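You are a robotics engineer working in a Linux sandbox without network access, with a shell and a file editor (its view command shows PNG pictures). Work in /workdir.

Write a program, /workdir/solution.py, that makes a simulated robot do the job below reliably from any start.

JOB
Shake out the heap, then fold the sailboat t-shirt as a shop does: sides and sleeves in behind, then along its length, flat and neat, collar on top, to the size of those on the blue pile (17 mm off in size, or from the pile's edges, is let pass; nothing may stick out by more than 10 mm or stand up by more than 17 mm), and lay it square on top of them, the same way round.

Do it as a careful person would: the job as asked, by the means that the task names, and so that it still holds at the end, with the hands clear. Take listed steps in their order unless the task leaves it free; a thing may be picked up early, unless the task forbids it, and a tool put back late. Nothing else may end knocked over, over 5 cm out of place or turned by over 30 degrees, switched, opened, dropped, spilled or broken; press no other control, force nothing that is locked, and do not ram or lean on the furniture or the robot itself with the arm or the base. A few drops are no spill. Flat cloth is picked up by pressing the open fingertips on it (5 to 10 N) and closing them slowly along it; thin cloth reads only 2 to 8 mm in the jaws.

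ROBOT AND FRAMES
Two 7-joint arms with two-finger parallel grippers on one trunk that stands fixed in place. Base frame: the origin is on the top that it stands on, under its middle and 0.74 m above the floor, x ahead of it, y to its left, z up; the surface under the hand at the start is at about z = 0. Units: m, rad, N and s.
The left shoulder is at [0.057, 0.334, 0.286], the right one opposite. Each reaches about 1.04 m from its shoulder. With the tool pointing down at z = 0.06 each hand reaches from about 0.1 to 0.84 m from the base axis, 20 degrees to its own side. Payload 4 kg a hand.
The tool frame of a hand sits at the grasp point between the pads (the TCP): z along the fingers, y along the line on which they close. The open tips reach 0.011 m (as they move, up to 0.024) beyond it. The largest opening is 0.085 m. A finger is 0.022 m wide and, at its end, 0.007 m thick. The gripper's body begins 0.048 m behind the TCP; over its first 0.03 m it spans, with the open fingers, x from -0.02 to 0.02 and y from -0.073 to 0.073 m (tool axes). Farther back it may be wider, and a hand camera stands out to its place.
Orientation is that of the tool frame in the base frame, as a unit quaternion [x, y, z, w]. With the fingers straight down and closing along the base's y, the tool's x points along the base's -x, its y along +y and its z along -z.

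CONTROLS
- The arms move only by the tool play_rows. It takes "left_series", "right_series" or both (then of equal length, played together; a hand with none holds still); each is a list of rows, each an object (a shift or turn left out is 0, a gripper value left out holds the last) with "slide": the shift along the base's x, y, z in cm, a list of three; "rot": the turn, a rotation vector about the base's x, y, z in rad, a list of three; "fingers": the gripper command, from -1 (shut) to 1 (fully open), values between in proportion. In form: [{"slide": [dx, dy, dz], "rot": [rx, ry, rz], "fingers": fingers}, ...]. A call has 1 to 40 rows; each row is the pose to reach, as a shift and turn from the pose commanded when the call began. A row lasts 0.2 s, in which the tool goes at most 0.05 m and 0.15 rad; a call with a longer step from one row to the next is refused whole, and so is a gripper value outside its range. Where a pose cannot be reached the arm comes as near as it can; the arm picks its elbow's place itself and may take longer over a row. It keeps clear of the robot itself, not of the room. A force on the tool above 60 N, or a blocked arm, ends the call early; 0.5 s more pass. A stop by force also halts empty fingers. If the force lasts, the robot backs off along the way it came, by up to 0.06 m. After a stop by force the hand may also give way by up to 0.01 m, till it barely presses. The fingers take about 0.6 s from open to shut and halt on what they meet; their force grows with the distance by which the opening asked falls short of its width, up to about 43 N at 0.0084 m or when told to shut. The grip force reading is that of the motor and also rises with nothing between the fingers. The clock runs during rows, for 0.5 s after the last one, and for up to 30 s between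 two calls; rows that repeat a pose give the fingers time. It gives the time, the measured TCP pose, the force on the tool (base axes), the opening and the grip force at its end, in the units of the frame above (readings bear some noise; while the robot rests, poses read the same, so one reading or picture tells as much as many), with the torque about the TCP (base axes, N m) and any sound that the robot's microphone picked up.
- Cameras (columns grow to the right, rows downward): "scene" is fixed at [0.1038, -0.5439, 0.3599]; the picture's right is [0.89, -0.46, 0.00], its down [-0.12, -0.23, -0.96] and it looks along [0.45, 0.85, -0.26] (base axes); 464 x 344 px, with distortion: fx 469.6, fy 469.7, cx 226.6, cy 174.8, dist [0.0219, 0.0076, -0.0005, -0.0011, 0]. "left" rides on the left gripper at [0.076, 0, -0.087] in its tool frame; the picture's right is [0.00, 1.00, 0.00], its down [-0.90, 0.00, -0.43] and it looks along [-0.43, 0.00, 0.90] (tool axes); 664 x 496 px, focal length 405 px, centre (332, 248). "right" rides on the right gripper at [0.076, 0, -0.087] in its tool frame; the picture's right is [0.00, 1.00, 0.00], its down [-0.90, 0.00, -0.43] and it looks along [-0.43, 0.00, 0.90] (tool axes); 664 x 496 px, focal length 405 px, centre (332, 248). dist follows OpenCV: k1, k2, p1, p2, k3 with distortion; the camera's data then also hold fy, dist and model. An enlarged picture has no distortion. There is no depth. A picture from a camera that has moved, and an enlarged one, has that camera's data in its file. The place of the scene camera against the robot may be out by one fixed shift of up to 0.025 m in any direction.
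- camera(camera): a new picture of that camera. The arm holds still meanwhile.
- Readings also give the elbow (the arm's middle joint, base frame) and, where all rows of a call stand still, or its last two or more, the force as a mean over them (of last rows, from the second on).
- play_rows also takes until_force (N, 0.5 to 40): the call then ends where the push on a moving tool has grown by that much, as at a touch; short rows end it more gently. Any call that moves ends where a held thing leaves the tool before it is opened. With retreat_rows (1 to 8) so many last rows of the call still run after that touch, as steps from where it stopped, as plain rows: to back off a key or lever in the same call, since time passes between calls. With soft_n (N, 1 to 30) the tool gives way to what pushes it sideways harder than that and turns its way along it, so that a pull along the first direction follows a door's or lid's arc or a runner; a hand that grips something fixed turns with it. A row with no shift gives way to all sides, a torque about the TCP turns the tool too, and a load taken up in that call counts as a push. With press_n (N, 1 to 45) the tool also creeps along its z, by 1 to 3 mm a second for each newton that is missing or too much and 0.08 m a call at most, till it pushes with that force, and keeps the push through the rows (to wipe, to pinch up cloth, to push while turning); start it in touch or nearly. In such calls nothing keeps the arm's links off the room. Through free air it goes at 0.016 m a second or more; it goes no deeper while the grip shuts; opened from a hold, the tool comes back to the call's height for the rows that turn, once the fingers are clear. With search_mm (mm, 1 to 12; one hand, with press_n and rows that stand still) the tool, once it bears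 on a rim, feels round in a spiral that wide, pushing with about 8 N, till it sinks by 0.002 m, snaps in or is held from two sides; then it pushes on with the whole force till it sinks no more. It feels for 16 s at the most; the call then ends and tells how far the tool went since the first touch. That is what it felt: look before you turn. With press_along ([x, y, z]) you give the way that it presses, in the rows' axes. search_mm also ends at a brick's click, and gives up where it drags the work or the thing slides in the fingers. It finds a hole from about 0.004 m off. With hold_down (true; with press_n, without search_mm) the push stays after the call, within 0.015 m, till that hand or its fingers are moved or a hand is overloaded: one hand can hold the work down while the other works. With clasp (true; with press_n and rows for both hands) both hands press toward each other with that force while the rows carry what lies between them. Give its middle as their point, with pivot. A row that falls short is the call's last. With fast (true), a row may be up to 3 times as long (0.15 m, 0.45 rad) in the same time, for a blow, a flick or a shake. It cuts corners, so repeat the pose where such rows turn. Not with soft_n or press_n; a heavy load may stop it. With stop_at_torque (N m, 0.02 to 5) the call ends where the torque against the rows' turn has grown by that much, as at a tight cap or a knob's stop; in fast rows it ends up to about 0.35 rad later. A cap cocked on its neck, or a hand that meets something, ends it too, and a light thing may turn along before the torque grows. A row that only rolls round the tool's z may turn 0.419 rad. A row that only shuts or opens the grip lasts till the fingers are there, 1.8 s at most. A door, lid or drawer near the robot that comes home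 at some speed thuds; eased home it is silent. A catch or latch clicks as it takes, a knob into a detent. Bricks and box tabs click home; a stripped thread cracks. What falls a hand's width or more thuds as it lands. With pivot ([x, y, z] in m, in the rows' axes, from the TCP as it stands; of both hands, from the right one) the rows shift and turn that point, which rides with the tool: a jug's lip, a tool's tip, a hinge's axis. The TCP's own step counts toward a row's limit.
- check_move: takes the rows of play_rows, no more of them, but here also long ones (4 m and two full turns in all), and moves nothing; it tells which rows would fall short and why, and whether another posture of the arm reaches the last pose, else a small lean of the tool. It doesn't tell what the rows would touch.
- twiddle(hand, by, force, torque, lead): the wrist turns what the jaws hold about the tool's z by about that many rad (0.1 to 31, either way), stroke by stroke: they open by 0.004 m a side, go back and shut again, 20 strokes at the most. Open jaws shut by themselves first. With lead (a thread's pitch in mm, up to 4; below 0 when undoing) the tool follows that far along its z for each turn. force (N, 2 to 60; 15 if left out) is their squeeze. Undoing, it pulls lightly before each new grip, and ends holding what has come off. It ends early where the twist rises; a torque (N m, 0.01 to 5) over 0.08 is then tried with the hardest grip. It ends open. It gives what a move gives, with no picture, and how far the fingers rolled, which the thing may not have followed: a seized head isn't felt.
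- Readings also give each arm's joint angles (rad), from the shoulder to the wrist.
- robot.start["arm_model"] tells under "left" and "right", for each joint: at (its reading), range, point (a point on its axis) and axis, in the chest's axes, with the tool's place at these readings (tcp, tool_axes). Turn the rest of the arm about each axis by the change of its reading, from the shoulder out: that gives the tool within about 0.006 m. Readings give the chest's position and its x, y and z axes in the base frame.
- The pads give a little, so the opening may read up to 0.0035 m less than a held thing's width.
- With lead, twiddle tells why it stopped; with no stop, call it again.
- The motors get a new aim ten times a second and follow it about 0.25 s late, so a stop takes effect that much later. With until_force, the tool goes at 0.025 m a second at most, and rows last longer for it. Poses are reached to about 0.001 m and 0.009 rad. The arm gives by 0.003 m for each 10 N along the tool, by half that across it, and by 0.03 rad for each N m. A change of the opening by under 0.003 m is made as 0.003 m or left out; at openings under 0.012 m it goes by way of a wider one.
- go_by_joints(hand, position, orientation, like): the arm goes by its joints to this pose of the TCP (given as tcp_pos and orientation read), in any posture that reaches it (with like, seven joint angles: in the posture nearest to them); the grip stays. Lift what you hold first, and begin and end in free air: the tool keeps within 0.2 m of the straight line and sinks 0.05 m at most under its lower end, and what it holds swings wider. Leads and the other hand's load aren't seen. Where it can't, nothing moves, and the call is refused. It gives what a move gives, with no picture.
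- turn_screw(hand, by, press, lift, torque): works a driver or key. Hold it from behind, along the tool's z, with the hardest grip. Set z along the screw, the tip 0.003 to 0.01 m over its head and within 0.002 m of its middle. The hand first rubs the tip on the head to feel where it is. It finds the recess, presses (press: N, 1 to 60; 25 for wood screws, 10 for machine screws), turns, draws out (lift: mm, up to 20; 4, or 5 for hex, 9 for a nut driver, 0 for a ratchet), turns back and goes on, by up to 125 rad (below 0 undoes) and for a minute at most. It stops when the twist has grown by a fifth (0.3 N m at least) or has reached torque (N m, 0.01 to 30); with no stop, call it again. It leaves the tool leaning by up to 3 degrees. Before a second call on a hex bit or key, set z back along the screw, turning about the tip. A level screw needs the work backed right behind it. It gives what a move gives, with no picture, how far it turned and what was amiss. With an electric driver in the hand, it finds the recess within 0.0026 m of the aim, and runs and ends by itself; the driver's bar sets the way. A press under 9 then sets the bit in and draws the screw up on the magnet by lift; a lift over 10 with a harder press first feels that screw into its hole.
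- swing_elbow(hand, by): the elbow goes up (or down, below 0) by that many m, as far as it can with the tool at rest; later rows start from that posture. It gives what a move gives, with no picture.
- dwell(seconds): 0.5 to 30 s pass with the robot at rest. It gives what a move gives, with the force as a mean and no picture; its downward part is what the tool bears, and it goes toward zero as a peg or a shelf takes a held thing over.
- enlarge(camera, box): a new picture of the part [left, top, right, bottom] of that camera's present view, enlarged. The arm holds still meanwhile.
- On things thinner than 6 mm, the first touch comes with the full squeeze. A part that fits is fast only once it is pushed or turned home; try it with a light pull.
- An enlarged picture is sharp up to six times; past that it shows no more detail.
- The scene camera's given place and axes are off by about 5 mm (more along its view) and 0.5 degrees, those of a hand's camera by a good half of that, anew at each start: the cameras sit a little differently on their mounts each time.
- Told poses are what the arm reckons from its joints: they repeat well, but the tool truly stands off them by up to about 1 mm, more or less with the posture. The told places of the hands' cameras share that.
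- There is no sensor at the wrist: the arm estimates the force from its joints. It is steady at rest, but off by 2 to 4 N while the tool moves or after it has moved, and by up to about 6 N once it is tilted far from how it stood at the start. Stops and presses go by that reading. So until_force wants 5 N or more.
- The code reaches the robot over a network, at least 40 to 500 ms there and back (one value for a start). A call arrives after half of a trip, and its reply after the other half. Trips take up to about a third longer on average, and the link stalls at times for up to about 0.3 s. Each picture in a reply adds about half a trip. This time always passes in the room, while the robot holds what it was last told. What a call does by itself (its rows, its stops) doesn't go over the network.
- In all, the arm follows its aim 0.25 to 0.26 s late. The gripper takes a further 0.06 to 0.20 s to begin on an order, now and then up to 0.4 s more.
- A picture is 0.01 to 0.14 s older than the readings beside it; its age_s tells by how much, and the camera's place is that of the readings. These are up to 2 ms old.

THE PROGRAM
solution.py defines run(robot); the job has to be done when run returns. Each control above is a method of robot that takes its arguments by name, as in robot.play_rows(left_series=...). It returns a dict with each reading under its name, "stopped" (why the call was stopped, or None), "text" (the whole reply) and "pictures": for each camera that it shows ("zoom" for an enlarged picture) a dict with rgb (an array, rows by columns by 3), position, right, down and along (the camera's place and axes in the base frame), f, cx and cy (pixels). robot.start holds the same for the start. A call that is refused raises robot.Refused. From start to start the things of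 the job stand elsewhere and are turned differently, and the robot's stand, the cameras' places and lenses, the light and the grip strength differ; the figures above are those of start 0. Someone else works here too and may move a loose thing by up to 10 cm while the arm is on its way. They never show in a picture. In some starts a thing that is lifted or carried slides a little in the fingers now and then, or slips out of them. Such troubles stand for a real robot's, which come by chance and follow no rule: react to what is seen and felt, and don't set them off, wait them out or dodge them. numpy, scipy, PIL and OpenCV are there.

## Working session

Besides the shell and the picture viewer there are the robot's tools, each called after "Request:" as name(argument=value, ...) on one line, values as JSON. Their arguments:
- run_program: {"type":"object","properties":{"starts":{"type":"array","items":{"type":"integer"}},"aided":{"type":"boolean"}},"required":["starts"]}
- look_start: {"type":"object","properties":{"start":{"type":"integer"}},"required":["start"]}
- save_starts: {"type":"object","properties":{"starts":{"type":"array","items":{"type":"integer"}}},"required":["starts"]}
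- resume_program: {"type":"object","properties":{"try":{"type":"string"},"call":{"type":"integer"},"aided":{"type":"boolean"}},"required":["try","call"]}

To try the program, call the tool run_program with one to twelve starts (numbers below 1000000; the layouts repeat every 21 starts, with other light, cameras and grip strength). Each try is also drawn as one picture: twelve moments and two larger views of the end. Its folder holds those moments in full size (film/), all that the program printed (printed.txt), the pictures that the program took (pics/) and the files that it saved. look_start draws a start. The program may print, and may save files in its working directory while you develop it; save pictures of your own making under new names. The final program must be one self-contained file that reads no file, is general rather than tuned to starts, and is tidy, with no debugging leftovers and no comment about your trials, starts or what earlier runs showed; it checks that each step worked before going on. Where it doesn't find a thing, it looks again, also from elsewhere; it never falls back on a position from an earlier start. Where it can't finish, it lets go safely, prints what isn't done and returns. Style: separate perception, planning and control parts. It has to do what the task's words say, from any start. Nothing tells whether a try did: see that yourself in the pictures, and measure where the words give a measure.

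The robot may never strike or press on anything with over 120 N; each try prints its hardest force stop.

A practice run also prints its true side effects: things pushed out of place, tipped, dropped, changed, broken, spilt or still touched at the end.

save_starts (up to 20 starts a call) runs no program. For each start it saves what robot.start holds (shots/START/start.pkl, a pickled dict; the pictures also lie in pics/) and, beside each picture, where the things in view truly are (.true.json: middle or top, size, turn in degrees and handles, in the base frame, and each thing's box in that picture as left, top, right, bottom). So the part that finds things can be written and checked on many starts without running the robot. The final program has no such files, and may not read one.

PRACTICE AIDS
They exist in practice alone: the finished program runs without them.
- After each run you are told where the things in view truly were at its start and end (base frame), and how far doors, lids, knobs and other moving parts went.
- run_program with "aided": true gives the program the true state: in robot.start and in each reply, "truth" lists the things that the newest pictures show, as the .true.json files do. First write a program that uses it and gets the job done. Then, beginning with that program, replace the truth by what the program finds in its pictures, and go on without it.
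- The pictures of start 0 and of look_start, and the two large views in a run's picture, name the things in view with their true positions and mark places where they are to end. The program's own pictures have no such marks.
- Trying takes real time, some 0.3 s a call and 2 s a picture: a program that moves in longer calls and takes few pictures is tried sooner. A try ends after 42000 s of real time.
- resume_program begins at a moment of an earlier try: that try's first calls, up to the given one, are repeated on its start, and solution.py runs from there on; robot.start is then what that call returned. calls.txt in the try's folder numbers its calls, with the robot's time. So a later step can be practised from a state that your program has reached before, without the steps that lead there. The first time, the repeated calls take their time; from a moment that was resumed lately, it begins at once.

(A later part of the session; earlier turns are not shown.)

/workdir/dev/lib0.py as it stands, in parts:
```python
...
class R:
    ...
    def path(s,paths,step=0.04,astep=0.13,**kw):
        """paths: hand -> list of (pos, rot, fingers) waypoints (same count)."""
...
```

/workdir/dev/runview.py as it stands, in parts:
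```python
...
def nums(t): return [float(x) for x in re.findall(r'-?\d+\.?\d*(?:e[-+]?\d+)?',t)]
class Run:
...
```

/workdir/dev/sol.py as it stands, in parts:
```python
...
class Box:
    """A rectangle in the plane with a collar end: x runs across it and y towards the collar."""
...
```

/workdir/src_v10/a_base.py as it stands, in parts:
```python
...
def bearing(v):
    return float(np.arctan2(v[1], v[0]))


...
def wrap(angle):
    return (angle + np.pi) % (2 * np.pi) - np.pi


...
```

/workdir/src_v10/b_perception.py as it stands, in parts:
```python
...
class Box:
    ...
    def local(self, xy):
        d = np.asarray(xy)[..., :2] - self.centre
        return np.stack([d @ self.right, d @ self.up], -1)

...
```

View /workdir/view/a.png

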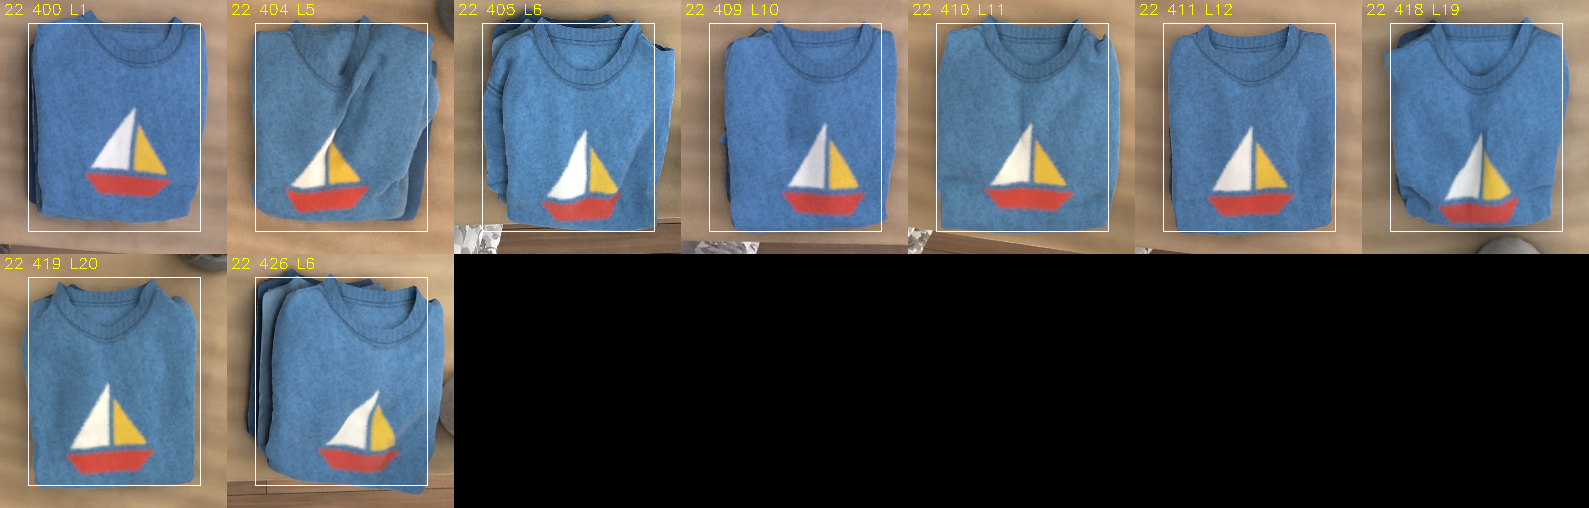

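```bash
cd /workdir/dev; mkdir -p ../keep; for d in ../runs/022_start* ../runs/024_start*; do mkdir -p ../keep/$(basename $d); cp -rl $d/pics ../keep/$(basename $d)/ 2>/dev/null; done; ls ../runs/021_start358 ../runs/022_start400; cat > t46.py <<'E'
import sys
from runview import *
np.set_printoptions(precision=0,suppress=True,linewidth=200)
for d in sorted(sum((glob.glob(f'/workdir/runs/{b}_start*') for b in sys.argv[1:]),[])):
    try: r=Run(os.path.basename(d))
    except Exception as e: print(d,e); continue
    nd=[l for l in r.L if l.startswith('Not done')]
    st=[nums(e[2].split('[\'')[0])[1:7] for e in r.g('STACK')]
    pk=nums(r.g('PACKET')[0][2]) if r.g('PACKET') else None
    sp=nums(r.g('STRIP')[0][2])[:5] if r.g('STRIP') else None
    f=lambda v:' '.join('%3.0f'%(1000*x) for x in v)
    print(r.name[1:3],r.start,'L%-2d'%(r.start%21),'strip',f(sp[3:5]) if sp else '-','pk',f([pk[0],pk[2],pk[3],pk[4]]) if pk else '-','| st',f(st[0][:4]+st[0][5:]) if st else '-','|',len(st),f(st[-1][:4]+st[-1][5:]) if len(st)>1 else '',nd[0][10:50] if nd else '', 'AGAIN' if any(l.startswith('Starting') for l in r.L) else '')
E
./py t46.py 018 019 020 021 022
```

```text
../runs/021_start358:
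calls.txt
film.png
log.txt
printed.txt
solution.py

../runs/022_start400:
calls.txt
film
film.png
log.txt
pics
printed.txt
solution.py
table.pkl
18 295 L1  strip - pk - | st - | 0  a move ended early (stopped in row 8 (le 
18 296 L2  strip 176 435 pk  -5   2 183 237 | st -11  10  -1  15  13 | 2 -10  10  -0  15  10  
18 299 L5  strip 164 441 pk   6 -60 168 227 | st  -5  -2   0 -14  13 | 2  -5  -2   0 -15   7 a move fell short. 
18 300 L6  strip 177 444 pk   3 -54 186 218 | st  -5   0  10  -4  10 | 2   0   8   4  -7   9  
18 302 L8  strip 174 441 pk   3  35 177 222 | st -33  28  32 -36  10 | 2 -33  28  32 -36   7 the shirt is on the pile, but it is not  
18 304 L10 strip 176 441 pk   1  23 185 224 | st  -5  -0  -1  -2   9 | 2  -5  -0  -1  -1   6  
18 308 L14 strip 178 445 pk  -4  33 184 221 | st  12  -9   5  -8  10 | 2  12  -9   5  -8   9  
18 309 L15 strip 182 446 pk  -8  31 185 222 | st  -7   5  -4  -3  12 | 2  -7   6  -5  -3   9  
18 310 L16 strip 181 443 pk  -4  11 183 224 | st  -1  -1  -1  -7  10 | 2  -1  -1  -1  -6   9  
18 311 L17 strip 175 442 pk   2 -34 181 236 | st  -0  -8  -6   2   9 | 2  -0  -9  -6   2   7  
18 313 L19 strip 181 444 pk  -1  67 192 230 | st  11   2  19 -25  16 | 2  11   2  19 -25  11 the shirt is on the pile, but it is not  
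18 314 L20 strip 179 446 pk  -4  34 175 225 | st - | 0  a move ended early (stopped in row 24 (r 
19 315 L0  strip 175 450 pk  -4  14 185 222 | st   1  -4  -2  -5   8 | 1   
19 316 L1  strip 185 443 pk  -6  16 178 225 | st  -6  -0 -12  -0  10 | 2  -6  -0 -12  -0   7  
19 318 L3  strip 172 433 pk   6  44 185 220 | st  24 -25  -3  -6  17 | 3  13  -5   0  -7  11  
19 319 L4  strip 178 438 pk   1  79 186 228 | st  17 -16  -3  -0  11 | 1  the arms cannot make the move. 
19 320 L5  strip 169 451 pk   5 -49 166 217 | st - | 0  the shirt would not lie flat. AGAIN
19 321 L6  strip 179 438 pk  -6 -115 194 234 | st   1   4  12  -5  17 | 2   1   4  12  -3  12  
19 322 L7  strip 177 445 pk   7 -43 187 230 | st   3   4  11 -27  18 | 1  the arms cannot make the move. 
19 323 L8  strip 178 439 pk   7   6 180 210 | st   7 -11  -5 -13  14 | 2  11 -15   3 -21  12 the shirt is on the pile, but it is not  
19 324 L9  strip 174 448 pk   0  -4 175 238 | st  -4  11  -7   3  10 | 2  -4   9  -9   4   8  
19 328 L13 strip 174 448 pk  -1 -34 176 222 | st -20   7  -6   6  11 | 1  the arms cannot make the move. 
19 334 L19 strip 173 444 pk  -5  20 174 226 | st -19   8   3  -3  13 | 4 -13  -2  -0 -10   9  
19 335 L20 strip 183 442 pk -12 293 184 210 | st   7  -0   4 -23  13 | 3   6   7  -9 -19   8 the shirt is on the pile, but it is not  
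20 337 L1  strip 179 436 pk  -8  99 181 220 | st  -6   1  -6  -4   9 | 2  -5   1  -5  -4   7  
20 340 L4  strip 180 442 pk  -8  21 190 223 | st  -2   1   0 -14  20 | 3  -1  -0   2 -14  11  
20 341 L5  strip 198 441 pk   7 -205 242 245 | st - | 0  the shirt is not folded to the size of t 
20 342 L6  strip 174 443 pk  -1  42 184 224 | st   4   6   1   4  10 | 2   4   6   3   4  10  
20 343 L7  strip 187 443 pk  -3  11 192 242 | st  10  -0   4   3  11 | 2  14  -9  -2   4   7  
20 344 L8  strip 191 444 pk  -6 -21 191 229 | st   3   3  -6  -4   8 | 2   3   3  -6  -4   6  
20 346 L10 strip 185 463 pk  -6 -42 193 222 | st   3  11  -6  -2  13 | 2   8   8  -3  -3   9  
20 347 L11 strip 181 439 pk   2  55 183 210 | st  10 -12   0  -7  10 | 2  10 -11   1  -6   9  
20 349 L13 strip 186 440 pk  -4 -51 190 215 | st  -2   9  24 -31   9 | 3   8  13  -2 -10  10 the shirt is on the pile, but it is not  
20 352 L16 strip 187 448 pk  -2  86 190 220 | st  -1   3  -7   2  10 | 2  -2   7  -7   3   8  
20 355 L19 strip 182 434 pk   1 -67 178 224 | st   8 -10  -0  -4  13 | 3   8  -9   3  -4   8  
20 356 L20 strip 174 441 pk  -7  -3 178 218 | st  -3 -10 -10 -10  12 | 3  -3 -10  -9 -10  10 the shirt is on the pile, but it is not  
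21 358 L1  strip - pk - | st - | 0  the shirt would not lie flat. AGAIN
21 360 L3  strip 173 438 pk  17 130 199 242 | st   8   7  11  -6  14 | 2  12   2   7  -6  10  
21 362 L5  strip 163 445 pk  -9  20 205 228 | st   9  25  -4 -11  13 | 5  -4  61   0 -47  13 the shirt is on the pile, but it is not  
21 363 L6  strip 172 437 pk   2  72 173 226 | st  16   7   9  -1   8 | 1  the shirt is on the pile, but it is not  
21 367 L10 strip 165 446 pk  -3 -120 174 239 | st  -1  -9  19 -12  10 | 4  -7   0   1  -7   9  
21 369 L12 strip 177 436 pk   0 -113 180 193 | st - | 0  the shirt is not folded to the size of t 
21 373 L16 strip 164 437 pk  -1 127 234 239 | st - | 0  the shirt is not folded to the size of t 
21 374 L17 strip 191 438 pk   1 -21 200 228 | st - | 0  the cloth could not be picked up. 
21 376 L19 strip 187 442 pk -10 -16 191 228 | st  33  -4  -2  19  14 | 4  36  -4  -1  17   9 the shirt is on the pile, but it is not  
21 377 L20 strip - pk - | st - | 0  the shirt would not lie flat. AGAIN
21 383 L5  strip 158 446 pk  -4 -97 181 236 | st  10  16   9 -16  18 | 4  32  -9  14 -33   8 the shirt is on the pile, but it is not  
21 384 L6  strip 183 440 pk   4  56 194 218 | st  10   6   4  -5  17 | 2   6  -1   6  -2   9  
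22 400 L1  strip 179 427 pk  -2 -24 182 203 | st   8  -2  13 -10   7 | 1   
22 402 L3  strip 179 445 pk - | st - | 0   AGAIN
22 404 L5  strip 182 445 pk  -8   9 209 239 | st  29  -6   9  -9  12 | 4   9   1   6 -10   7  
22 405 L6  strip 186 443 pk  -4   2 199 231 | st  19   6   0  -2  10 | 2  23  -2   5  -1   8 the shirt would not lie flat. AGAIN
22 406 L7  strip 182 444 pk - | st - | 0  no free way for the arms was found. AGAIN
22 409 L10 strip 173 444 pk   6   5 193 226 | st  13 -15  -3  -4  14 | 3  14 -17  -3  -3   9  
22 410 L11 strip 187 447 pk  -6  81 198 231 | st   9  -3   3  -1  10 | 2   9  -4   4  -1   9  AGAIN
22 411 L12 strip 181 448 pk -10 122 183 213 | st  -2  -9  -3   1   8 | 1   AGAIN
22 416 L17 strip 183 443 pk  -6 100 177 229 | st - | 0  the shirt would not lie flat. AGAIN
22 418 L19 strip 195 451 pk  -8  11 187 228 | st   6   2  -0  -9   9 | 2   5   2   0  -9   8  
22 419 L20 strip 190 454 pk  -0  16 192 234 | st  -8   2  -5  -3  13 | 2  -8   2  -5  -2   8  
22 426 L6  strip 172 435 pk  -1  45 183 217 | st  22 -17   5   3  12 | 4  21  -5  -4   8   9 a side is not folded in. AGAIN
```

```bash
cd /workdir/dev; cat > t47.py <<'E'
import sys
from runview import *
rows=[]
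for d in sorted(sum((glob.glob(f'/workdir/runs/{b}_start*') for b in sys.argv[1:]),[])):
    r=Run(os.path.basename(d))
    if not r.g('STACK'): continue
    e=r.g('STACK')[0]; st=nums(e[2].split('[\'')[0])[1:7]
    p=nums([x for x in r.g('PILE') if x[1]<e[1]][-1][2]); pile=Box(p[1:3],p[3],0,0)
    pl=[x for x in r.g('PLAN') if x[1]<e[1]][-1]; v=[nums(t) for t in re.findall(r'array\(\[([^\]]*)\]',pl[2])]
    if len(v)<4: continue
    a=pile.local(np.array([v[0][:2],v[2][:2]])); b=pile.local(np.array([v[1][:2],v[3][:2]]))
    k=np.argsort(b[:,0]); a,b=a[k],b[k]
    ang=wrap(bearing(a[1]-a[0])); j=nums([x for x in r.g('JAWS') if x[1]<e[1]][-1][2]); j=np.array(j[::2] if len(j)==4 else j)[k]
    lean=[np.array([np.array(q[4:])@pile.right,np.array(q[4:])@pile.up]) for q in (np.array(v[1]),np.array(v[3]))]; lean=np.array(lean)[k]
    lat=(st[0]-st[1])/2
    print(r.name[1:3],r.start,'L%-2d'%(r.start%21),'lat %4.0f'%(1000*lat),'len %3.0f %3.0f'%(1000*st[2],1000*st[3]),'from x %4.0f y %4.0f ang %5.2f'%(*(1000*a.mean(0)),ang),'dy %3.0f'%(1000*(b[1,1]-b[0,1])),'xm %3.0f'%(1000*b[:,0].mean()),'jaws',j,'draw',nums(pl[2])[1],'lean',np.round(lean.ravel(),2))
    rows.append([lat,*a.mean(0),np.sin(ang),b[1,1]-b[0,1],j[1]-j[0]])
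A=np.array(rows); print(np.round(np.corrcoef(A.T)[0],2))
E
./py t47.py 018 019 020 021 022
```

```text
18 296 L2  lat  -10 len  -1  15 from x  -83 y  362 ang -1.11 dy  10 xm   0 jaws [6.8 6.4] draw 0.0 lean [ 0.32  0.39  0.07 -0.21]
18 299 L5  lat   -2 len   0 -14 from x -328 y  110 ang -0.10 dy  -6 xm   0 jaws [6.5 5.3] draw 0.0 lean [-0.  -0.4 -0.  -0.4]
18 300 L6  lat   -2 len  10  -4 from x  -82 y  411 ang  0.04 dy  10 xm  -0 jaws [4.3 2.9] draw 0.0 lean [-0.4  -0.41 -0.62  0.18]
18 302 L8  lat  -30 len  32 -36 from x  159 y  331 ang -1.87 dy -10 xm  -0 jaws [2.4 0.8] draw 0.0 lean [ 0.44  0.01  0.14 -0.55]
18 304 L10 lat   -2 len  -1  -2 from x -251 y  273 ang -0.42 dy  -1 xm   1 jaws [7.6 6.3] draw 0.0 lean [-0.01  0.    0.14 -0.25]
18 308 L14 lat   10 len   5  -8 from x  332 y  270 ang -0.88 dy   4 xm   0 jaws [3.3 8.1] draw 0.0 lean [ 0.   -0.4   0.22 -0.06]
18 309 L15 lat   -6 len  -4  -3 from x   31 y  430 ang -0.04 dy   2 xm   0 jaws [8.4 4.4] draw 0.0 lean [ 0.05 -0.21  0.15  0.18]
18 310 L16 lat    0 len  -1  -7 from x -232 y  243 ang -0.42 dy   6 xm  -0 jaws [8.4 5.7] draw 0.0 lean [ 0.09 -0.01 -0.   -0.4 ]
18 311 L17 lat    4 len  -6   2 from x  384 y  158 ang -0.71 dy   2 xm  -0 jaws [4.4 4.4] draw 0.0 lean [ 0.03 -0.2   0.48 -0.03]
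18 313 L19 lat    4 len  19 -25 from x   87 y  324 ang -1.62 dy -28 xm  -0 jaws [2.9 2.2] draw 2.0 lean [-0.48 -0.04 -0.08  0.19]
19 315 L0  lat    2 len  -2  -5 from x  150 y  428 ang -0.32 dy  -0 xm   0 jaws [7.2 8.1] draw 0.0 lean [-0.09 -0.22  0.2   0.17]
19 316 L1  lat   -3 len -12  -0 from x   44 y  432 ang -0.03 dy   9 xm   0 jaws [6.7 6.7] draw 0.0 lean [ 0.2  -0.42  0.03 -0.  ]
19 318 L3  lat   24 len  -3  -6 from x   82 y  464 ang -0.18 dy   5 xm  22 jaws [6.  7.1] draw 0.0 lean [ 0.   -0.4   0.1  -0.01]
19 319 L4  lat   16 len  -3  -0 from x  -70 y  419 ang  0.02 dy  -3 xm   0 jaws [7.6 8. ] draw 0.0 lean [-0.17 -0.51 -0.33  0.1 ]
19 321 L6  lat   -2 len  12  -5 from x  -77 y  456 ang -0.16 dy  -1 xm  -1 jaws [2.2 6.5] draw 5.0 lean [-0.02  0.2  -0.4  -0.41]
19 322 L7  lat   -0 len  11 -27 from x -122 y  309 ang -1.43 dy   1 xm  -1 jaws [6.2 7.4] draw 0.0 lean [-0.22  0.16  0.   -0.4 ]
19 323 L8  lat    9 len  -5 -13 from x  -25 y  419 ang -0.02 dy   5 xm  -0 jaws [7.3 6.9] draw 0.0 lean [ 0.   -0.4   0.43  0.01]
19 324 L9  lat   -8 len  -7   3 from x  -43 y  433 ang  0.05 dy   3 xm   0 jaws [6.9 7.1] draw 0.0 lean [-0.14 -0.26  0.    0.2 ]
19 328 L13 lat  -14 len  -6   6 from x   29 y  416 ang -0.25 dy   8 xm -10 jaws [3.2 7.6] draw 0.0 lean [-0.1  -0.23 -0.29  0.12]
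19 334 L19 lat  -14 len   3  -3 from x   66 y  331 ang -1.53 dy  -1 xm  -0 jaws [5.7 2.9] draw 5.0 lean [-0.48 -0.04  0.36  0.08]
19 335 L20 lat    4 len   4 -23 from x -249 y  130 ang  0.02 dy  -6 xm   0 jaws [7.2 7.6] draw 2.0 lean [-0.11 -0.23 -0.04 -0.6 ]
20 337 L1  lat   -4 len  -6  -4 from x   57 y  430 ang  0.04 dy   2 xm  -0 jaws [6.8 8.8] draw 0.0 lean [ 0.2  -0.42  0.04 -0.  ]
20 340 L4  lat   -2 len   0 -14 from x  121 y  421 ang -0.05 dy   2 xm  -0 jaws [7.5 7.5] draw 0.0 lean [-0.1  -0.23  0.16  0.18]
20 342 L6  lat   -1 len   1   4 from x  -53 y  438 ang  0.15 dy   4 xm  -1 jaws [6.4 8.4] draw 6.0 lean [-0.02  0.2  -0.2  -0.41]
20 343 L7  lat    5 len   4   3 from x -138 y  299 ang -1.33 dy   1 xm  22 jaws [6.8 8.5] draw 2.0 lean [ 0.24  0.15 -0.   -0.4 ]
20 344 L8  lat    0 len  -6  -4 from x  130 y  325 ang -1.76 dy   3 xm  -0 jaws [6.9 6. ] draw 0.0 lean [ 0.02  0.45  0.   -0.4 ]
20 346 L10 lat   -4 len  -6  -2 from x  196 y  204 ang  0.70 dy   0 xm   0 jaws [7.2 5.7] draw 6.0 lean [0.02 0.2  0.02 0.2 ]
20 347 L11 lat   11 len   0  -7 from x  -19 y  433 ang  0.06 dy  -1 xm   0 jaws [6.9 7.6] draw 0.0 lean [-0.   -0.4   0.08  0.19]
20 349 L13 lat   -6 len  24 -31 from x   33 y  445 ang -0.10 dy   2 xm  -8 jaws [7.6 8.4] draw 0.0 lean [-0.19 -0.35 -0.2  -0.05]
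20 352 L16 lat   -2 len  -7   2 from x  278 y  -14 ang -3.03 dy   0 xm   0 jaws [6.7 6.4] draw 0.0 lean [ 0.15  0.18  0.58 -0.55]
20 355 L19 lat    9 len  -0  -4 from x   90 y  347 ang -1.64 dy   2 xm   0 jaws [2.3 8.9] draw 12.0 lean [-0.48 -0.04  0.36  0.08]
20 356 L20 lat    4 len -10 -10 from x -287 y  127 ang -0.20 dy   3 xm   1 jaws [8.  7.3] draw 2.0 lean [-0.39 -0.32 -0.04 -0.6 ]
21 362 L5  lat   -8 len  -4 -11 from x -277 y  111 ang -0.01 dy  -0 xm   0 jaws [5.6 3.6] draw 8.0 lean [-0.01 -0.2   0.01 -0.6 ]
21 367 L10 lat    4 len  19 -12 from x -302 y  167 ang -0.03 dy   8 xm   1 jaws [4.4 5.9] draw 0.0 lean [-0.01 -0.2   0.2  -0.4 ]
21 383 L5  lat   -3 len   9 -16 from x -296 y  111 ang -0.28 dy  -9 xm   0 jaws [3.2 8.1] draw 2.0 lean [ 0.   -0.4   0.01 -0.6 ]
21 384 L6  lat    2 len   4  -5 from x  -75 y  450 ang  0.04 dy  -3 xm   0 jaws [7.1 6.8] draw 2.0 lean [-0.02  0.2  -0.2  -0.41]
22 400 L1  lat    5 len  13 -10 from x   34 y  460 ang -0.06 dy   3 xm   0 jaws [7.3 6.9] draw 0.0 lean [ 0.2  -0.42  0.03 -0.  ]
22 404 L5  lat   18 len   9  -9 from x -176 y  112 ang -0.18 dy   6 xm  -0 jaws [4.5 6.1] draw 9.0 lean [ 0.   -0.16  0.03  0.04]
22 405 L6  lat    6 len   0  -2 from x  -61 y  444 ang  0.07 dy   6 xm  -0 jaws [4.3 8.2] draw 0.0 lean [-0.2  -0.41 -0.03  0.45]
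22 409 L10 lat   14 len  -3  -4 from x  300 y   38 ang -2.84 dy   3 xm   0 jaws [6.1 7.2] draw 0.0 lean [ 0.01 -0.    0.6  -0.41]
22 410 L11 lat    6 len   3  -1 from x  -34 y  429 ang  0.11 dy  -2 xm   1 jaws [7.6 7.6] draw 0.0 lean [ 0.   -0.4   0.09  0.19]
22 411 L12 lat    3 len  -3   1 from x  119 y  454 ang  0.03 dy   1 xm  -0 jaws [7.9 7.3] draw 0.0 lean [ 0.   -0.4   0.47 -0.03]
22 418 L19 lat    2 len  -0  -9 from x   52 y  311 ang -1.45 dy   2 xm   0 jaws [7.3 8.8] draw 6.0 lean [-0.48 -0.04  0.36  0.08]
22 419 L20 lat   -5 len  -5  -3 from x -224 y  148 ang -0.35 dy  -0 xm  -0 jaws [8.1 8.1] draw 4.0 lean [-0.11 -0.23 -0.04 -0.6 ]
22 426 L6  lat   20 len   5   3 from x -103 y  456 ang  0.31 dy   2 xm  -0 jaws [6.8 7.6] draw 9.0 lean [-0.4  -0.17 -0.44  0.25]
[1.   0.03 0.03 0.21 0.11 0.29]
```

```bash
cd /workdir; cat src/b_perception.py
```

```text
# ----------------------------------------------------------------------------
# Perception
#
# Pictures are redrawn as maps seen from straight above, and colours are read
# as log ratios against the table's wood, which takes out light and colour cast.
# ----------------------------------------------------------------------------

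CELL = 0.002
MAP_ORIGIN = np.array([-0.06, -0.76])
MAP_SIZE = (540, 760)
BLUE_GREY, BLUE_CLOTH, BLUE_DEEP = 0.27, 0.68, 0.97
RELIEF_BIAS, ROUNDED_EDGE, SHADED_RIM = 0.003, 0.011, 0.006
SHIRT_WIDTH, SHIRT_LENGTH = 0.32, 0.44


def to_cell(xy):
    return (np.asarray(xy)[..., :2] - MAP_ORIGIN) / CELL


def to_world(cell):
    return np.asarray(cell) * CELL + MAP_ORIGIN


def disc(radius):
    n = 2 * int(round(radius / CELL)) + 1
    return cv2.getStructuringElement(cv2.MORPH_ELLIPSE, (n, n))


def opened(mask, radius):
    return cv2.morphologyEx(mask.astype(np.uint8), cv2.MORPH_OPEN, disc(radius)) > 0


def closed(mask, radius):
    return cv2.morphologyEx(mask.astype(np.uint8), cv2.MORPH_CLOSE, disc(radius)) > 0


def grown(mask, radius):
    return cv2.dilate(mask.astype(np.uint8), disc(radius)) > 0


def largest_part(mask):
    count, labels, sizes, _ = cv2.connectedComponentsWithStats(mask.astype(np.uint8), connectivity=4)
    if count < 2:
        return np.zeros(mask.shape, bool)
    return labels == 1 + np.argmax(sizes[1:, cv2.CC_STAT_AREA])


def polygon_mask(points):
    mask = np.zeros(MAP_SIZE[::-1], np.uint8)
    cv2.fillPoly(mask, [np.round(to_cell(points) * 16).astype(np.int32)], 1, shift=4)
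    return mask > 0


def area_of(mask):
    return mask.sum() * CELL ** 2


def points_of(mask):
    return to_world(np.argwhere(mask)[:, ::-1])


def outline_of(mask):
    """The outer border of a mask, counterclockwise."""
    contours, _ = cv2.findContours(mask.astype(np.uint8), cv2.RETR_EXTERNAL, cv2.CHAIN_APPROX_NONE)
    contour = max(contours, key=cv2.contourArea)
    return to_world(contour[::1 if cv2.contourArea(contour, True) > 0 else -1, 0])


def read_map(values, xy):
    """A map's values at points, interpolated."""
    cell = to_cell(xy)
    return ndimage.map_coordinates(values.astype(np.float32, copy=False), [cell[..., 1], cell[..., 0]], order=1)


def clear_of_fingers(x, y):
    """Whether a hand camera's ray (right and down, per unit depth) passes the open fingers."""
    return (y < 0.16) | ((np.abs(x) < 0.28) & (y < 0.55))


class View:
    """A hand camera's picture: blueness, greenness and brightness against the table."""

    def __init__(self, picture):
        self.f, self.centre = picture["f"], np.array([picture["cx"], picture["cy"]])
        self.place = np.array(picture["position"], float)
        self.axes = np.array([picture["right"], picture["down"], picture["along"]], float)
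        self.lens = np.array([[self.f, 0, self.centre[0]], [0, picture.get("fy", self.f), self.centre[1]], [0, 0, 1]])
        rgb = np.asarray(picture["rgb"], np.float32)
        if picture.get("dist") is not None:
            rgb = cv2.undistort(rgb, self.lens, np.array(picture["dist"], float))
        red, green, blue = cv2.split(np.log(cv2.GaussianBlur(rgb, (0, 0), 0.8) + 1))
        rows, columns = np.indices(red.shape)
        free = clear_of_fingers((columns - self.centre[0]) / self.f, (rows - self.centre[1]) / self.f)
        self.layers = np.dstack([blue - red, green - 0.6 * red - 0.4 * blue, green, free]).astype(np.float32)
        weave = (red + green + blue - cv2.GaussianBlur(red + green + blue, (0, 0), 5)) / 3
        self.weave = free * weave / np.sqrt(cv2.GaussianBlur(weave ** 2, (0, 0), 5) + 2e-5)

    def wood_colour(self):
        """The colour of the table between the arms, or None if too little of it shows."""
        blue, green, bright, seen = self.from_above()
        near = seen & polygon_mask(np.array([[0.07, -0.25], [0.33, -0.25], [0.33, 0.25], [0.07, 0.25]]))
        if area_of(near) < 0.02:
            return None
        near &= blue < np.percentile(blue[near], 10) + 0.15
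        return np.array([np.median(layer[near]) for layer in (blue, green, bright)], np.float32)

    def balance(self, wood):
        self.layers[:, :, :3] -= wood
        return self

    def redrawn(self, layers, origin, cell, size, height):
        plane = np.column_stack([[cell, 0, 0], [0, cell, 0], np.r_[origin, height] - self.place])
        return cv2.warpPerspective(layers, self.lens @ self.axes @ plane, size, flags=cv2.INTER_LINEAR | cv2.WARP_INVERSE_MAP)

    def from_above(self, height=0.0):
        """Maps of blueness, greenness, brightness and what is in view, for a level plane."""
        step = self.f * CELL / (self.place[2] - height)
        layers = cv2.GaussianBlur(self.layers, (0, 0), 0.35 * step) if step > 1.8 else self.layers
        blue, green, bright, seen = cv2.split(self.redrawn(layers, MAP_ORIGIN, CELL, MAP_SIZE, height))
        return blue, green, bright, seen > 0.99

    def cast(self, xy, height, onto=0.0):
        """Where points at a height appear in the map of another plane."""
        return self.place[:2] + (xy - self.place[:2]) * (self.place[2] - onto) / (self.place[2] - height)


class Table:
    """The table top: its edges, and which of them have a wall behind."""

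    def __init__(self, views):
        votes = {kind: np.zeros(MAP_SIZE[::-1], np.int16) for kind in ("wood", "cloth", "grey", "other")}
        for view in views:
            blue, green, _, seen = view.from_above()
            wood = (blue < BLUE_GREY) & (cv2.GaussianBlur(green, (0, 0), 2) > -0.028)
            grey = (blue >= BLUE_GREY) & (blue < BLUE_CLOTH)
            cloth = blue >= BLUE_CLOTH
            for kind, mask in (("wood", wood), ("cloth", cloth), ("grey", grey), ("other", ~(wood | grey | cloth))):
                votes[kind] += mask & seen
        wood = opened(votes["wood"] > votes["other"], 0.012)
        top = largest_part(wood | grown(opened(votes["cloth"] > 0, 0.012), 0.01)) & wood
        if area_of(top) < 0.1:
            raise Failure("the table was not found")
        hull = cv2.convexHull(to_cell(outline_of(closed(top, 0.03) | top)).astype(np.float32))
        hull = cv2.convexHull(np.vstack([hull[:, 0], to_cell(points_of(top)[::50])]).astype(np.float32))
        self.corners = to_world(cv2.approxPolyDP(hull, 0.006 / CELL, True)[:, 0].astype(float))
        self.mask = polygon_mask(self.corners)
        edges, walls = [], []
        for a, b in zip(self.corners, np.roll(self.corners, -1, 0)):
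            outward = -left_of(unit(b - a))
            edges.append(np.r_[outward, outward @ a])
            beyond = np.linspace(a, b, 40) + 0.04 * outward
            grey, other = (read_map(votes[kind], beyond).sum() for kind in ("grey", "other"))
            if np.linalg.norm(b - a) > 0.3 and outward[0] > -0.5 and grey > 2 * other + 15:
                walls.append(edges[-1])
        self.edges, self.walls = np.array(edges), np.array(walls).reshape(-1, 3)

    def inside(self, xy):
        """Distance of points from the nearest edge, negative off the table."""
        return np.min(self.edges[:, 2] - xy[..., :2] @ self.edges[:, :2].T, axis=-1)


class Box:
    """A rectangle in the plane with a collar end: x runs across it and y towards the collar."""

    def __init__(self, centre, angle, width, length, height=0.0):
        self.centre, self.angle = np.asarray(centre, float), angle
        self.width, self.length, self.height = width, length, height
        self.up = along(angle)
        self.right = -left_of(self.up)

    def at(self, x, y):
        return self.centre + np.multiply.outer(x, self.right) + np.multiply.outer(y, self.up)

    def local(self, xy):
        d = np.asarray(xy)[..., :2] - self.centre
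        return np.stack([d @ self.right, d @ self.up], -1)

    def shifted(self, shift):
        return Box(self.centre + shift, self.angle, self.width, self.length, self.height)

    def corners(self, margin=0.0):
        x, y = self.width / 2 + margin, self.length / 2 + margin
        return self.at(np.array([x, -x, -x, x]), np.array([y, y, -y, -y]))

    def distance(self, xy):
        """Distance of points from the rectangle, negative within it."""
        d = np.abs(self.local(xy)) - [self.width / 2, self.length / 2]
        return np.linalg.norm(np.maximum(d, 0), axis=-1) + np.minimum(d.max(-1), 0)


def fit_box(mask, near_angle):
    """The rectangle round a folded shirt, with its axis midway between the two long sides."""
    border, angle = outline_of(mask), near_angle
    for _ in range(3):
        box = Box(border.mean(0), angle, 0, 0)
        x, y = box.local(border).T
        middle = np.abs(y - (y.max() + y.min()) / 2) < 0.33 * np.ptp(y)
        slopes = [np.polyfit(y[middle & side], x[middle & side], 1)[0] for side in (x < 0, x > 0)]
        angle -= np.arctan(np.mean(slopes))
    box = Box(box.centre, angle, 0, 0)
    local = box.local(border)
    low, high = local.min(0) - CELL / 2, local.max(0) + CELL / 2
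    return Box(box.at(*(low + high) / 2), angle, *(high - low))


def relief(views, places):
    """The surface's height at places, from where the weave matches in two views; NaN where it does not."""
    origin, cell, heights = places.min(0) - 0.01, 0.001, np.arange(0.0, 0.11, 0.001)
    columns, rows = np.round((places - origin) / cell).astype(int).T
    size = (int(columns.max()) + 10, int(rows.max()) + 10)
    matches = []
    for height in heights:
        a, b = (view.redrawn(view.weave, origin, cell, size, height) for view in views)
        ab, aa, bb = (cv2.GaussianBlur(product, (0, 0), 4)[rows, columns] for product in (a * b, a * a, b * b))
        matches.append(ab / np.sqrt(aa * bb + 1e-3))
    best, found = np.max(matches, axis=0), heights[np.argmax(matches, axis=0)]
    rival = np.where(np.abs(heights[:, None] - found) > 0.008, matches, 0.0).max(0)
    return np.where((best > 0.6) & (best > rival + 0.12), found, np.nan)


def pile_top(view, height):
    """The pale shirt on top of the pile, and whether all of it is in view."""
    blue, _, bright, seen = view.from_above(height)
    pale = seen & (blue > BLUE_CLOTH) & (blue < BLUE_DEEP)
    core = largest_part(opened(pale, 0.012))
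    if area_of(core) < 0.008:
        return core, False
    edge = seen & (blue > 0.45) & (blue < BLUE_DEEP) & (bright > np.median(bright[core]) - 0.4)
    top = ndimage.binary_fill_holes(largest_part(opened(edge & grown(core, 0.012), 0.004)))
    return top, bool(seen[grown(top, 0.006)].all())


def fit_pile(views):
    """The pile as a Box, from two views of it from above; None if they do not show it whole."""
    top, whole = pile_top(views[0], 0.03)
    if not whole or area_of(top) < 0.02:
        return None
    heights = relief(views, points_of(~grown(~top, 0.025))[::7])
    if np.isfinite(heights).mean() < 0.2:
        return None
    height = float(np.nanmedian(heights)) + RELIEF_BIAS
    top, _ = pile_top(views[0], height - ROUNDED_EDGE)
    _, sides, degrees = cv2.minAreaRect(to_cell(outline_of(top)).astype(np.float32))
    box = fit_box(top, np.radians(degrees + (90 if sides[0] < sides[1] else 0)))
    y = box.local(points_of(top))[:, 1]
    collar_ahead = np.sum(y > box.length / 2 - 0.02) < np.sum(y < 0.02 - box.length / 2)
    return Box(box.centre, wrap(box.angle + (0 if collar_ahead else np.pi)),
               box.width + SHADED_RIM, box.length + SHADED_RIM, height)


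class Cloth:
    """The shirt as one view shows it: its silhouette on a level plane, and its print."""

    def __init__(self, view, table, pile, height=0.004):
        self.height = height
        self.blue, green, self.bright, seen = view.from_above(height)
        behind_pile = np.zeros_like(seen)
        if height < pile.height:
            rim = pile.corners(0.019)
            shadow = np.vstack([view.cast(rim, z, height) for z in (0.0, pile.height)])
            behind_pile = polygon_mask(cv2.convexHull(shadow.astype(np.float32))[:, 0])
        self.seen = seen.copy()
        seen &= grown(table.mask, 0.05)
        deep = seen & (self.blue > BLUE_DEEP)
        core = opened(deep & ~behind_pile, 0.008) | opened(deep, 0.024)
        level = np.median(self.bright[core]) if core.any() else 0.0
        over_pile = opened(deep & (self.bright > level - 0.45), 0.006)
        plain = seen & (self.blue > 0.6) & ~behind_pile | over_pile & behind_pile if height < pile.height else deep
        vivid = seen & ((green < -0.15) | ((self.blue < -0.4) & (green > 0.08)))
        body = opened(plain | vivid & grown(core, 0.04), 0.002) & (grown(core, 0.04) | behind_pile)
        body = largest_part(opened(closed(body, 0.006), 0.003))
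        self.mask = ndimage.binary_fill_holes(body)
        self.print = opened(self.mask & vivid, 0.002)
        self.area = area_of(self.mask)
        self.found = self.area > 0.008
        self.face_up = area_of(self.print) > 0.0004
        self.whole = False
        if self.found:
            self.whole = bool(self.seen[grown(self.mask, 0.006)].all())
            self.outline = outline_of(self.mask)
            self.centre = points_of(self.mask).mean(0)

    def edge(self, start, direction, farthest=0.4):
        """How far the cloth reaches from a point on it in a direction."""
        steps = np.arange(0, farthest, 0.001)
        off = np.flatnonzero(read_map(self.mask, start + steps[:, None] * direction) < 0.5)
        return steps[off[0]] if len(off) else farthest

    def inside_edge(self, start, direction, inset):
        """The point that lies inset from the cloth's edge, on the way from start in a direction."""
        return start + (self.edge(start, direction) - inset) * direction

    def reaches(self, frame, side, heights):
        """How far the cloth reaches from a frame's middle line to one side, at heights along it."""
        return np.array([self.edge(frame.at(0.0, y), side * frame.right) for y in heights])

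    def lies_like(self, other):
        return (self.mask & other.mask).sum() > 0.85 * (self.mask | other.mask).sum()

    def changes(self, view, place):
        """Round a place: the share of the cloth that a close view no longer shows, and of the bare top now covered."""
        blue, _, _, seen = view.from_above(self.height)
        near = seen & polygon_mask(place + 0.04 * along(np.arange(12) * np.pi / 6).T)
        cloth, bare = near & ~grown(~self.mask, 0.006), near & ~grown(self.mask, 0.006)
        return (blue[cloth] < 0.6).sum() / (cloth.sum() + 10), (blue[bare] > BLUE_DEEP).sum() / (bare.sum() + 10)


def footprint(cloths):
    """What lies on the table in all views, without the parts that only stand in the way of one."""
    mask = np.ones(MAP_SIZE[::-1], bool)
    for cloth in cloths:
        mask &= cloth.mask | ~cloth.seen
    return largest_part(opened(mask & np.any([cloth.mask for cloth in cloths], axis=0), 0.004))


def far_ends(mask):
    """The two points of a shape that lie farthest apart."""
    border = outline_of(mask)
    distances = np.linalg.norm(border[:, None] - border, axis=-1)
    return border[list(np.unravel_index(np.argmax(distances), distances.shape))]


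def spot_near(mask, point, inset):
    """The middle of the cloth around a point of its border, moved to lie inset from that point."""
    cloth = points_of(mask)
    middle = cloth[np.linalg.norm(cloth - point, axis=1) < 0.05].mean(0)
    return point + inset * unit(middle - point)


def corner_of(cloth, direction, inset):
    """The point of the cloth that lies farthest in a direction, moved inwards by inset."""
    reach = cloth.outline @ unit(direction)
    return cloth.outline[reach > reach.max() - 0.002].mean(0) - inset * unit(direction)


def rear_corners(cloth, way):
    """The corners of the cloth's rear edge, seen along a way; of a strip that runs that way, those of a long side."""
    across = left_of(way)
    if np.ptp(cloth.outline @ across) < 0.75 * SHIRT_WIDTH < 0.7 * np.ptp(cloth.outline @ way):
        way, across = across * np.sign(across @ (cloth.centre - HANDY_PLACE)), way
    return [corner_of(cloth, side * across - way, 0.0) for side in (1, -1)]


def find_hem(cloth):
    """A straight edge as wide as the shirt, with square corners: those corners and the way from it into the cloth."""
    found = []
    for angle in np.radians(np.arange(0, 360, 10)):
        up = along(angle)
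        right, left = (corner_of(cloth, side * left_of(up) - up, 0.0) for side in (-1, 1))
        width = np.linalg.norm(right - left)
        frame = Box((right + left) / 2, bearing(left_of(right - left)), 0, 0)
        if abs(wrap(frame.angle - angle)) > 0.15 or not SHIRT_WIDTH - 0.06 < width < SHIRT_WIDTH + 0.03:
            continue
        hem = [cloth.edge(frame.at(x, 0.05), -frame.up) - 0.05 for x in np.linspace(-0.11, 0.11, 9)]
        sides = np.array([cloth.reaches(frame, side, (0.04, 0.07, 0.1)) for side in (1, -1)]) - width / 2
        found.append((np.abs(hem).mean() + 0.5 * np.abs(sides).mean(), frame))
    misfit, frame = min(found, key=lambda item: item[0], default=(1.0, None))
    if misfit > 0.031:
        return None
    return [corner_of(cloth, side * frame.right - frame.up, 0.008) for side in (1, -1)], frame.up


def fit_body(cloth, near_angle, straight=0.19):
    """A shirt that lies flat, as a Box from hem to collar; its sides are straight up to that far from the hem."""
    angle = near_angle
    for _ in range(4):
        frame = Box(cloth.centre, angle, 0, 0)
        x, y = frame.local(cloth.outline).T
        hem = np.median(y[(np.abs(x) < 0.07) & (y < 0)])
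        heights = hem + np.linspace(0.03, straight, 17)
        right, left = (cloth.reaches(frame, side, heights) for side in (1, -1))
        angle -= np.arctan(stats.theilslopes((right - left) / 2, heights)[0])
    middle = np.median(right - left) / 2
    top = y[np.abs(x - middle) < 0.08].max()
    return Box(frame.at(middle, (hem + top) / 2), frame.angle, np.median(right + left), top - hem + CELL)


def moved_body(body, before, after):
    """Where the body is once the shirt has been drawn along, from the cloth as it was seen before and after."""
    old, new = (fit_body(cloth, body.angle) for cloth in (before, after))
    return Box(new.at(*old.local(body.centre)), body.angle + new.angle - old.angle, body.width, body.length)


def lies_flat(cloth, body):
    """Whether the silhouette is that of the whole body, with the collar in the middle."""
    tops = [cloth.edge(body.at(x, 0.0), body.up) - body.length / 2 for x in (-0.11, 0.11)]
    chest = [cloth.reaches(body, side, (0.0, 0.06, 0.12)).min() for side in (1, -1)]
    return (abs(body.width - SHIRT_WIDTH) < 0.02 and abs(body.length - SHIRT_LENGTH) < 0.022
            and min(tops) > -0.06 and abs(tops[0] - tops[1]) < 0.022 and min(chest) > 0.14)


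def side_edge(cloth, body, side, half):
    """Of a folded side: its least reach, and the point that sticks out most beyond half or its own line, and how far."""
    heights = np.linspace(-0.19, 0.15, 18)
    reaches = cloth.reaches(body, side, heights)
    slope, offset = stats.theilslopes(reaches, heights, method="joint")[:2]
    x, y = body.local(cloth.outline).T
    excess = side * x - np.minimum(half, offset + slope * y)
    return reaches.min(), cloth.outline[excess.argmax()], excess.max()


class Stack:
    """The shirt on the pile, from two views: how far its edges lie beyond the pile's, and how high its parts stand."""

    def __init__(self, views, table, pile):
        cloths = [Cloth(view, table, pile, pile.height + 0.017) for view in views]
        self.cloth = cloths[0]
        if not self.cloth.found:
            raise Failure("the shirt was not seen on the pile")
        outlines = [pile.local(cloth.outline).T for cloth in cloths if cloth is self.cloth or cloth.whole]
        extents = np.mean([[x.max(), -x.min(), y.max(), -y.min()] for x, y in outlines], axis=0)
        self.overhang = extents - np.repeat([pile.width, pile.length], 2) / 2
        self.places = points_of(~grown(~self.cloth.mask, 0.008))[::3]
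        heights = relief(views, self.places)
        self.places, heights = self.places[np.isfinite(heights)], heights[np.isfinite(heights)]
        near = spatial.cKDTree(self.places).query(self.places, 12)[1]
        self.top = np.median(heights)
        self.rise = np.median(heights[near], axis=1) - self.top

    def bumps(self, least):
        """The highest place that rises by more than least, and the next one a hand's width from it."""
        high = self.places[np.argsort(-self.rise)[:np.sum(self.rise > least)]]
        return [*high[:1], *high[np.linalg.norm(high - high[:1], axis=1) > 0.11][:1]]

    def lies_off(self, limit):
        """Whether an edge is off by more than a limit, and would be better with the shirt laid anew."""
        return np.abs(self.overhang).max() > limit and np.abs(np.diff(self.overhang.reshape(2, 2))).max() > 0.014

    def faults(self, limit):
        """What is amiss by more than a limit, in words."""
        size = self.overhang.reshape(2, 2).sum(1)
        checks = {"the print is not on top": not self.cloth.face_up,
                  "it is not the size of the pile": np.abs(size).max() > limit,
                  "it is not square on the pile": np.abs(self.overhang).max() > limit,
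                  "a part of it stands up": self.rise.max() > limit}
        return [fault for fault, found in checks.items() if found]
```

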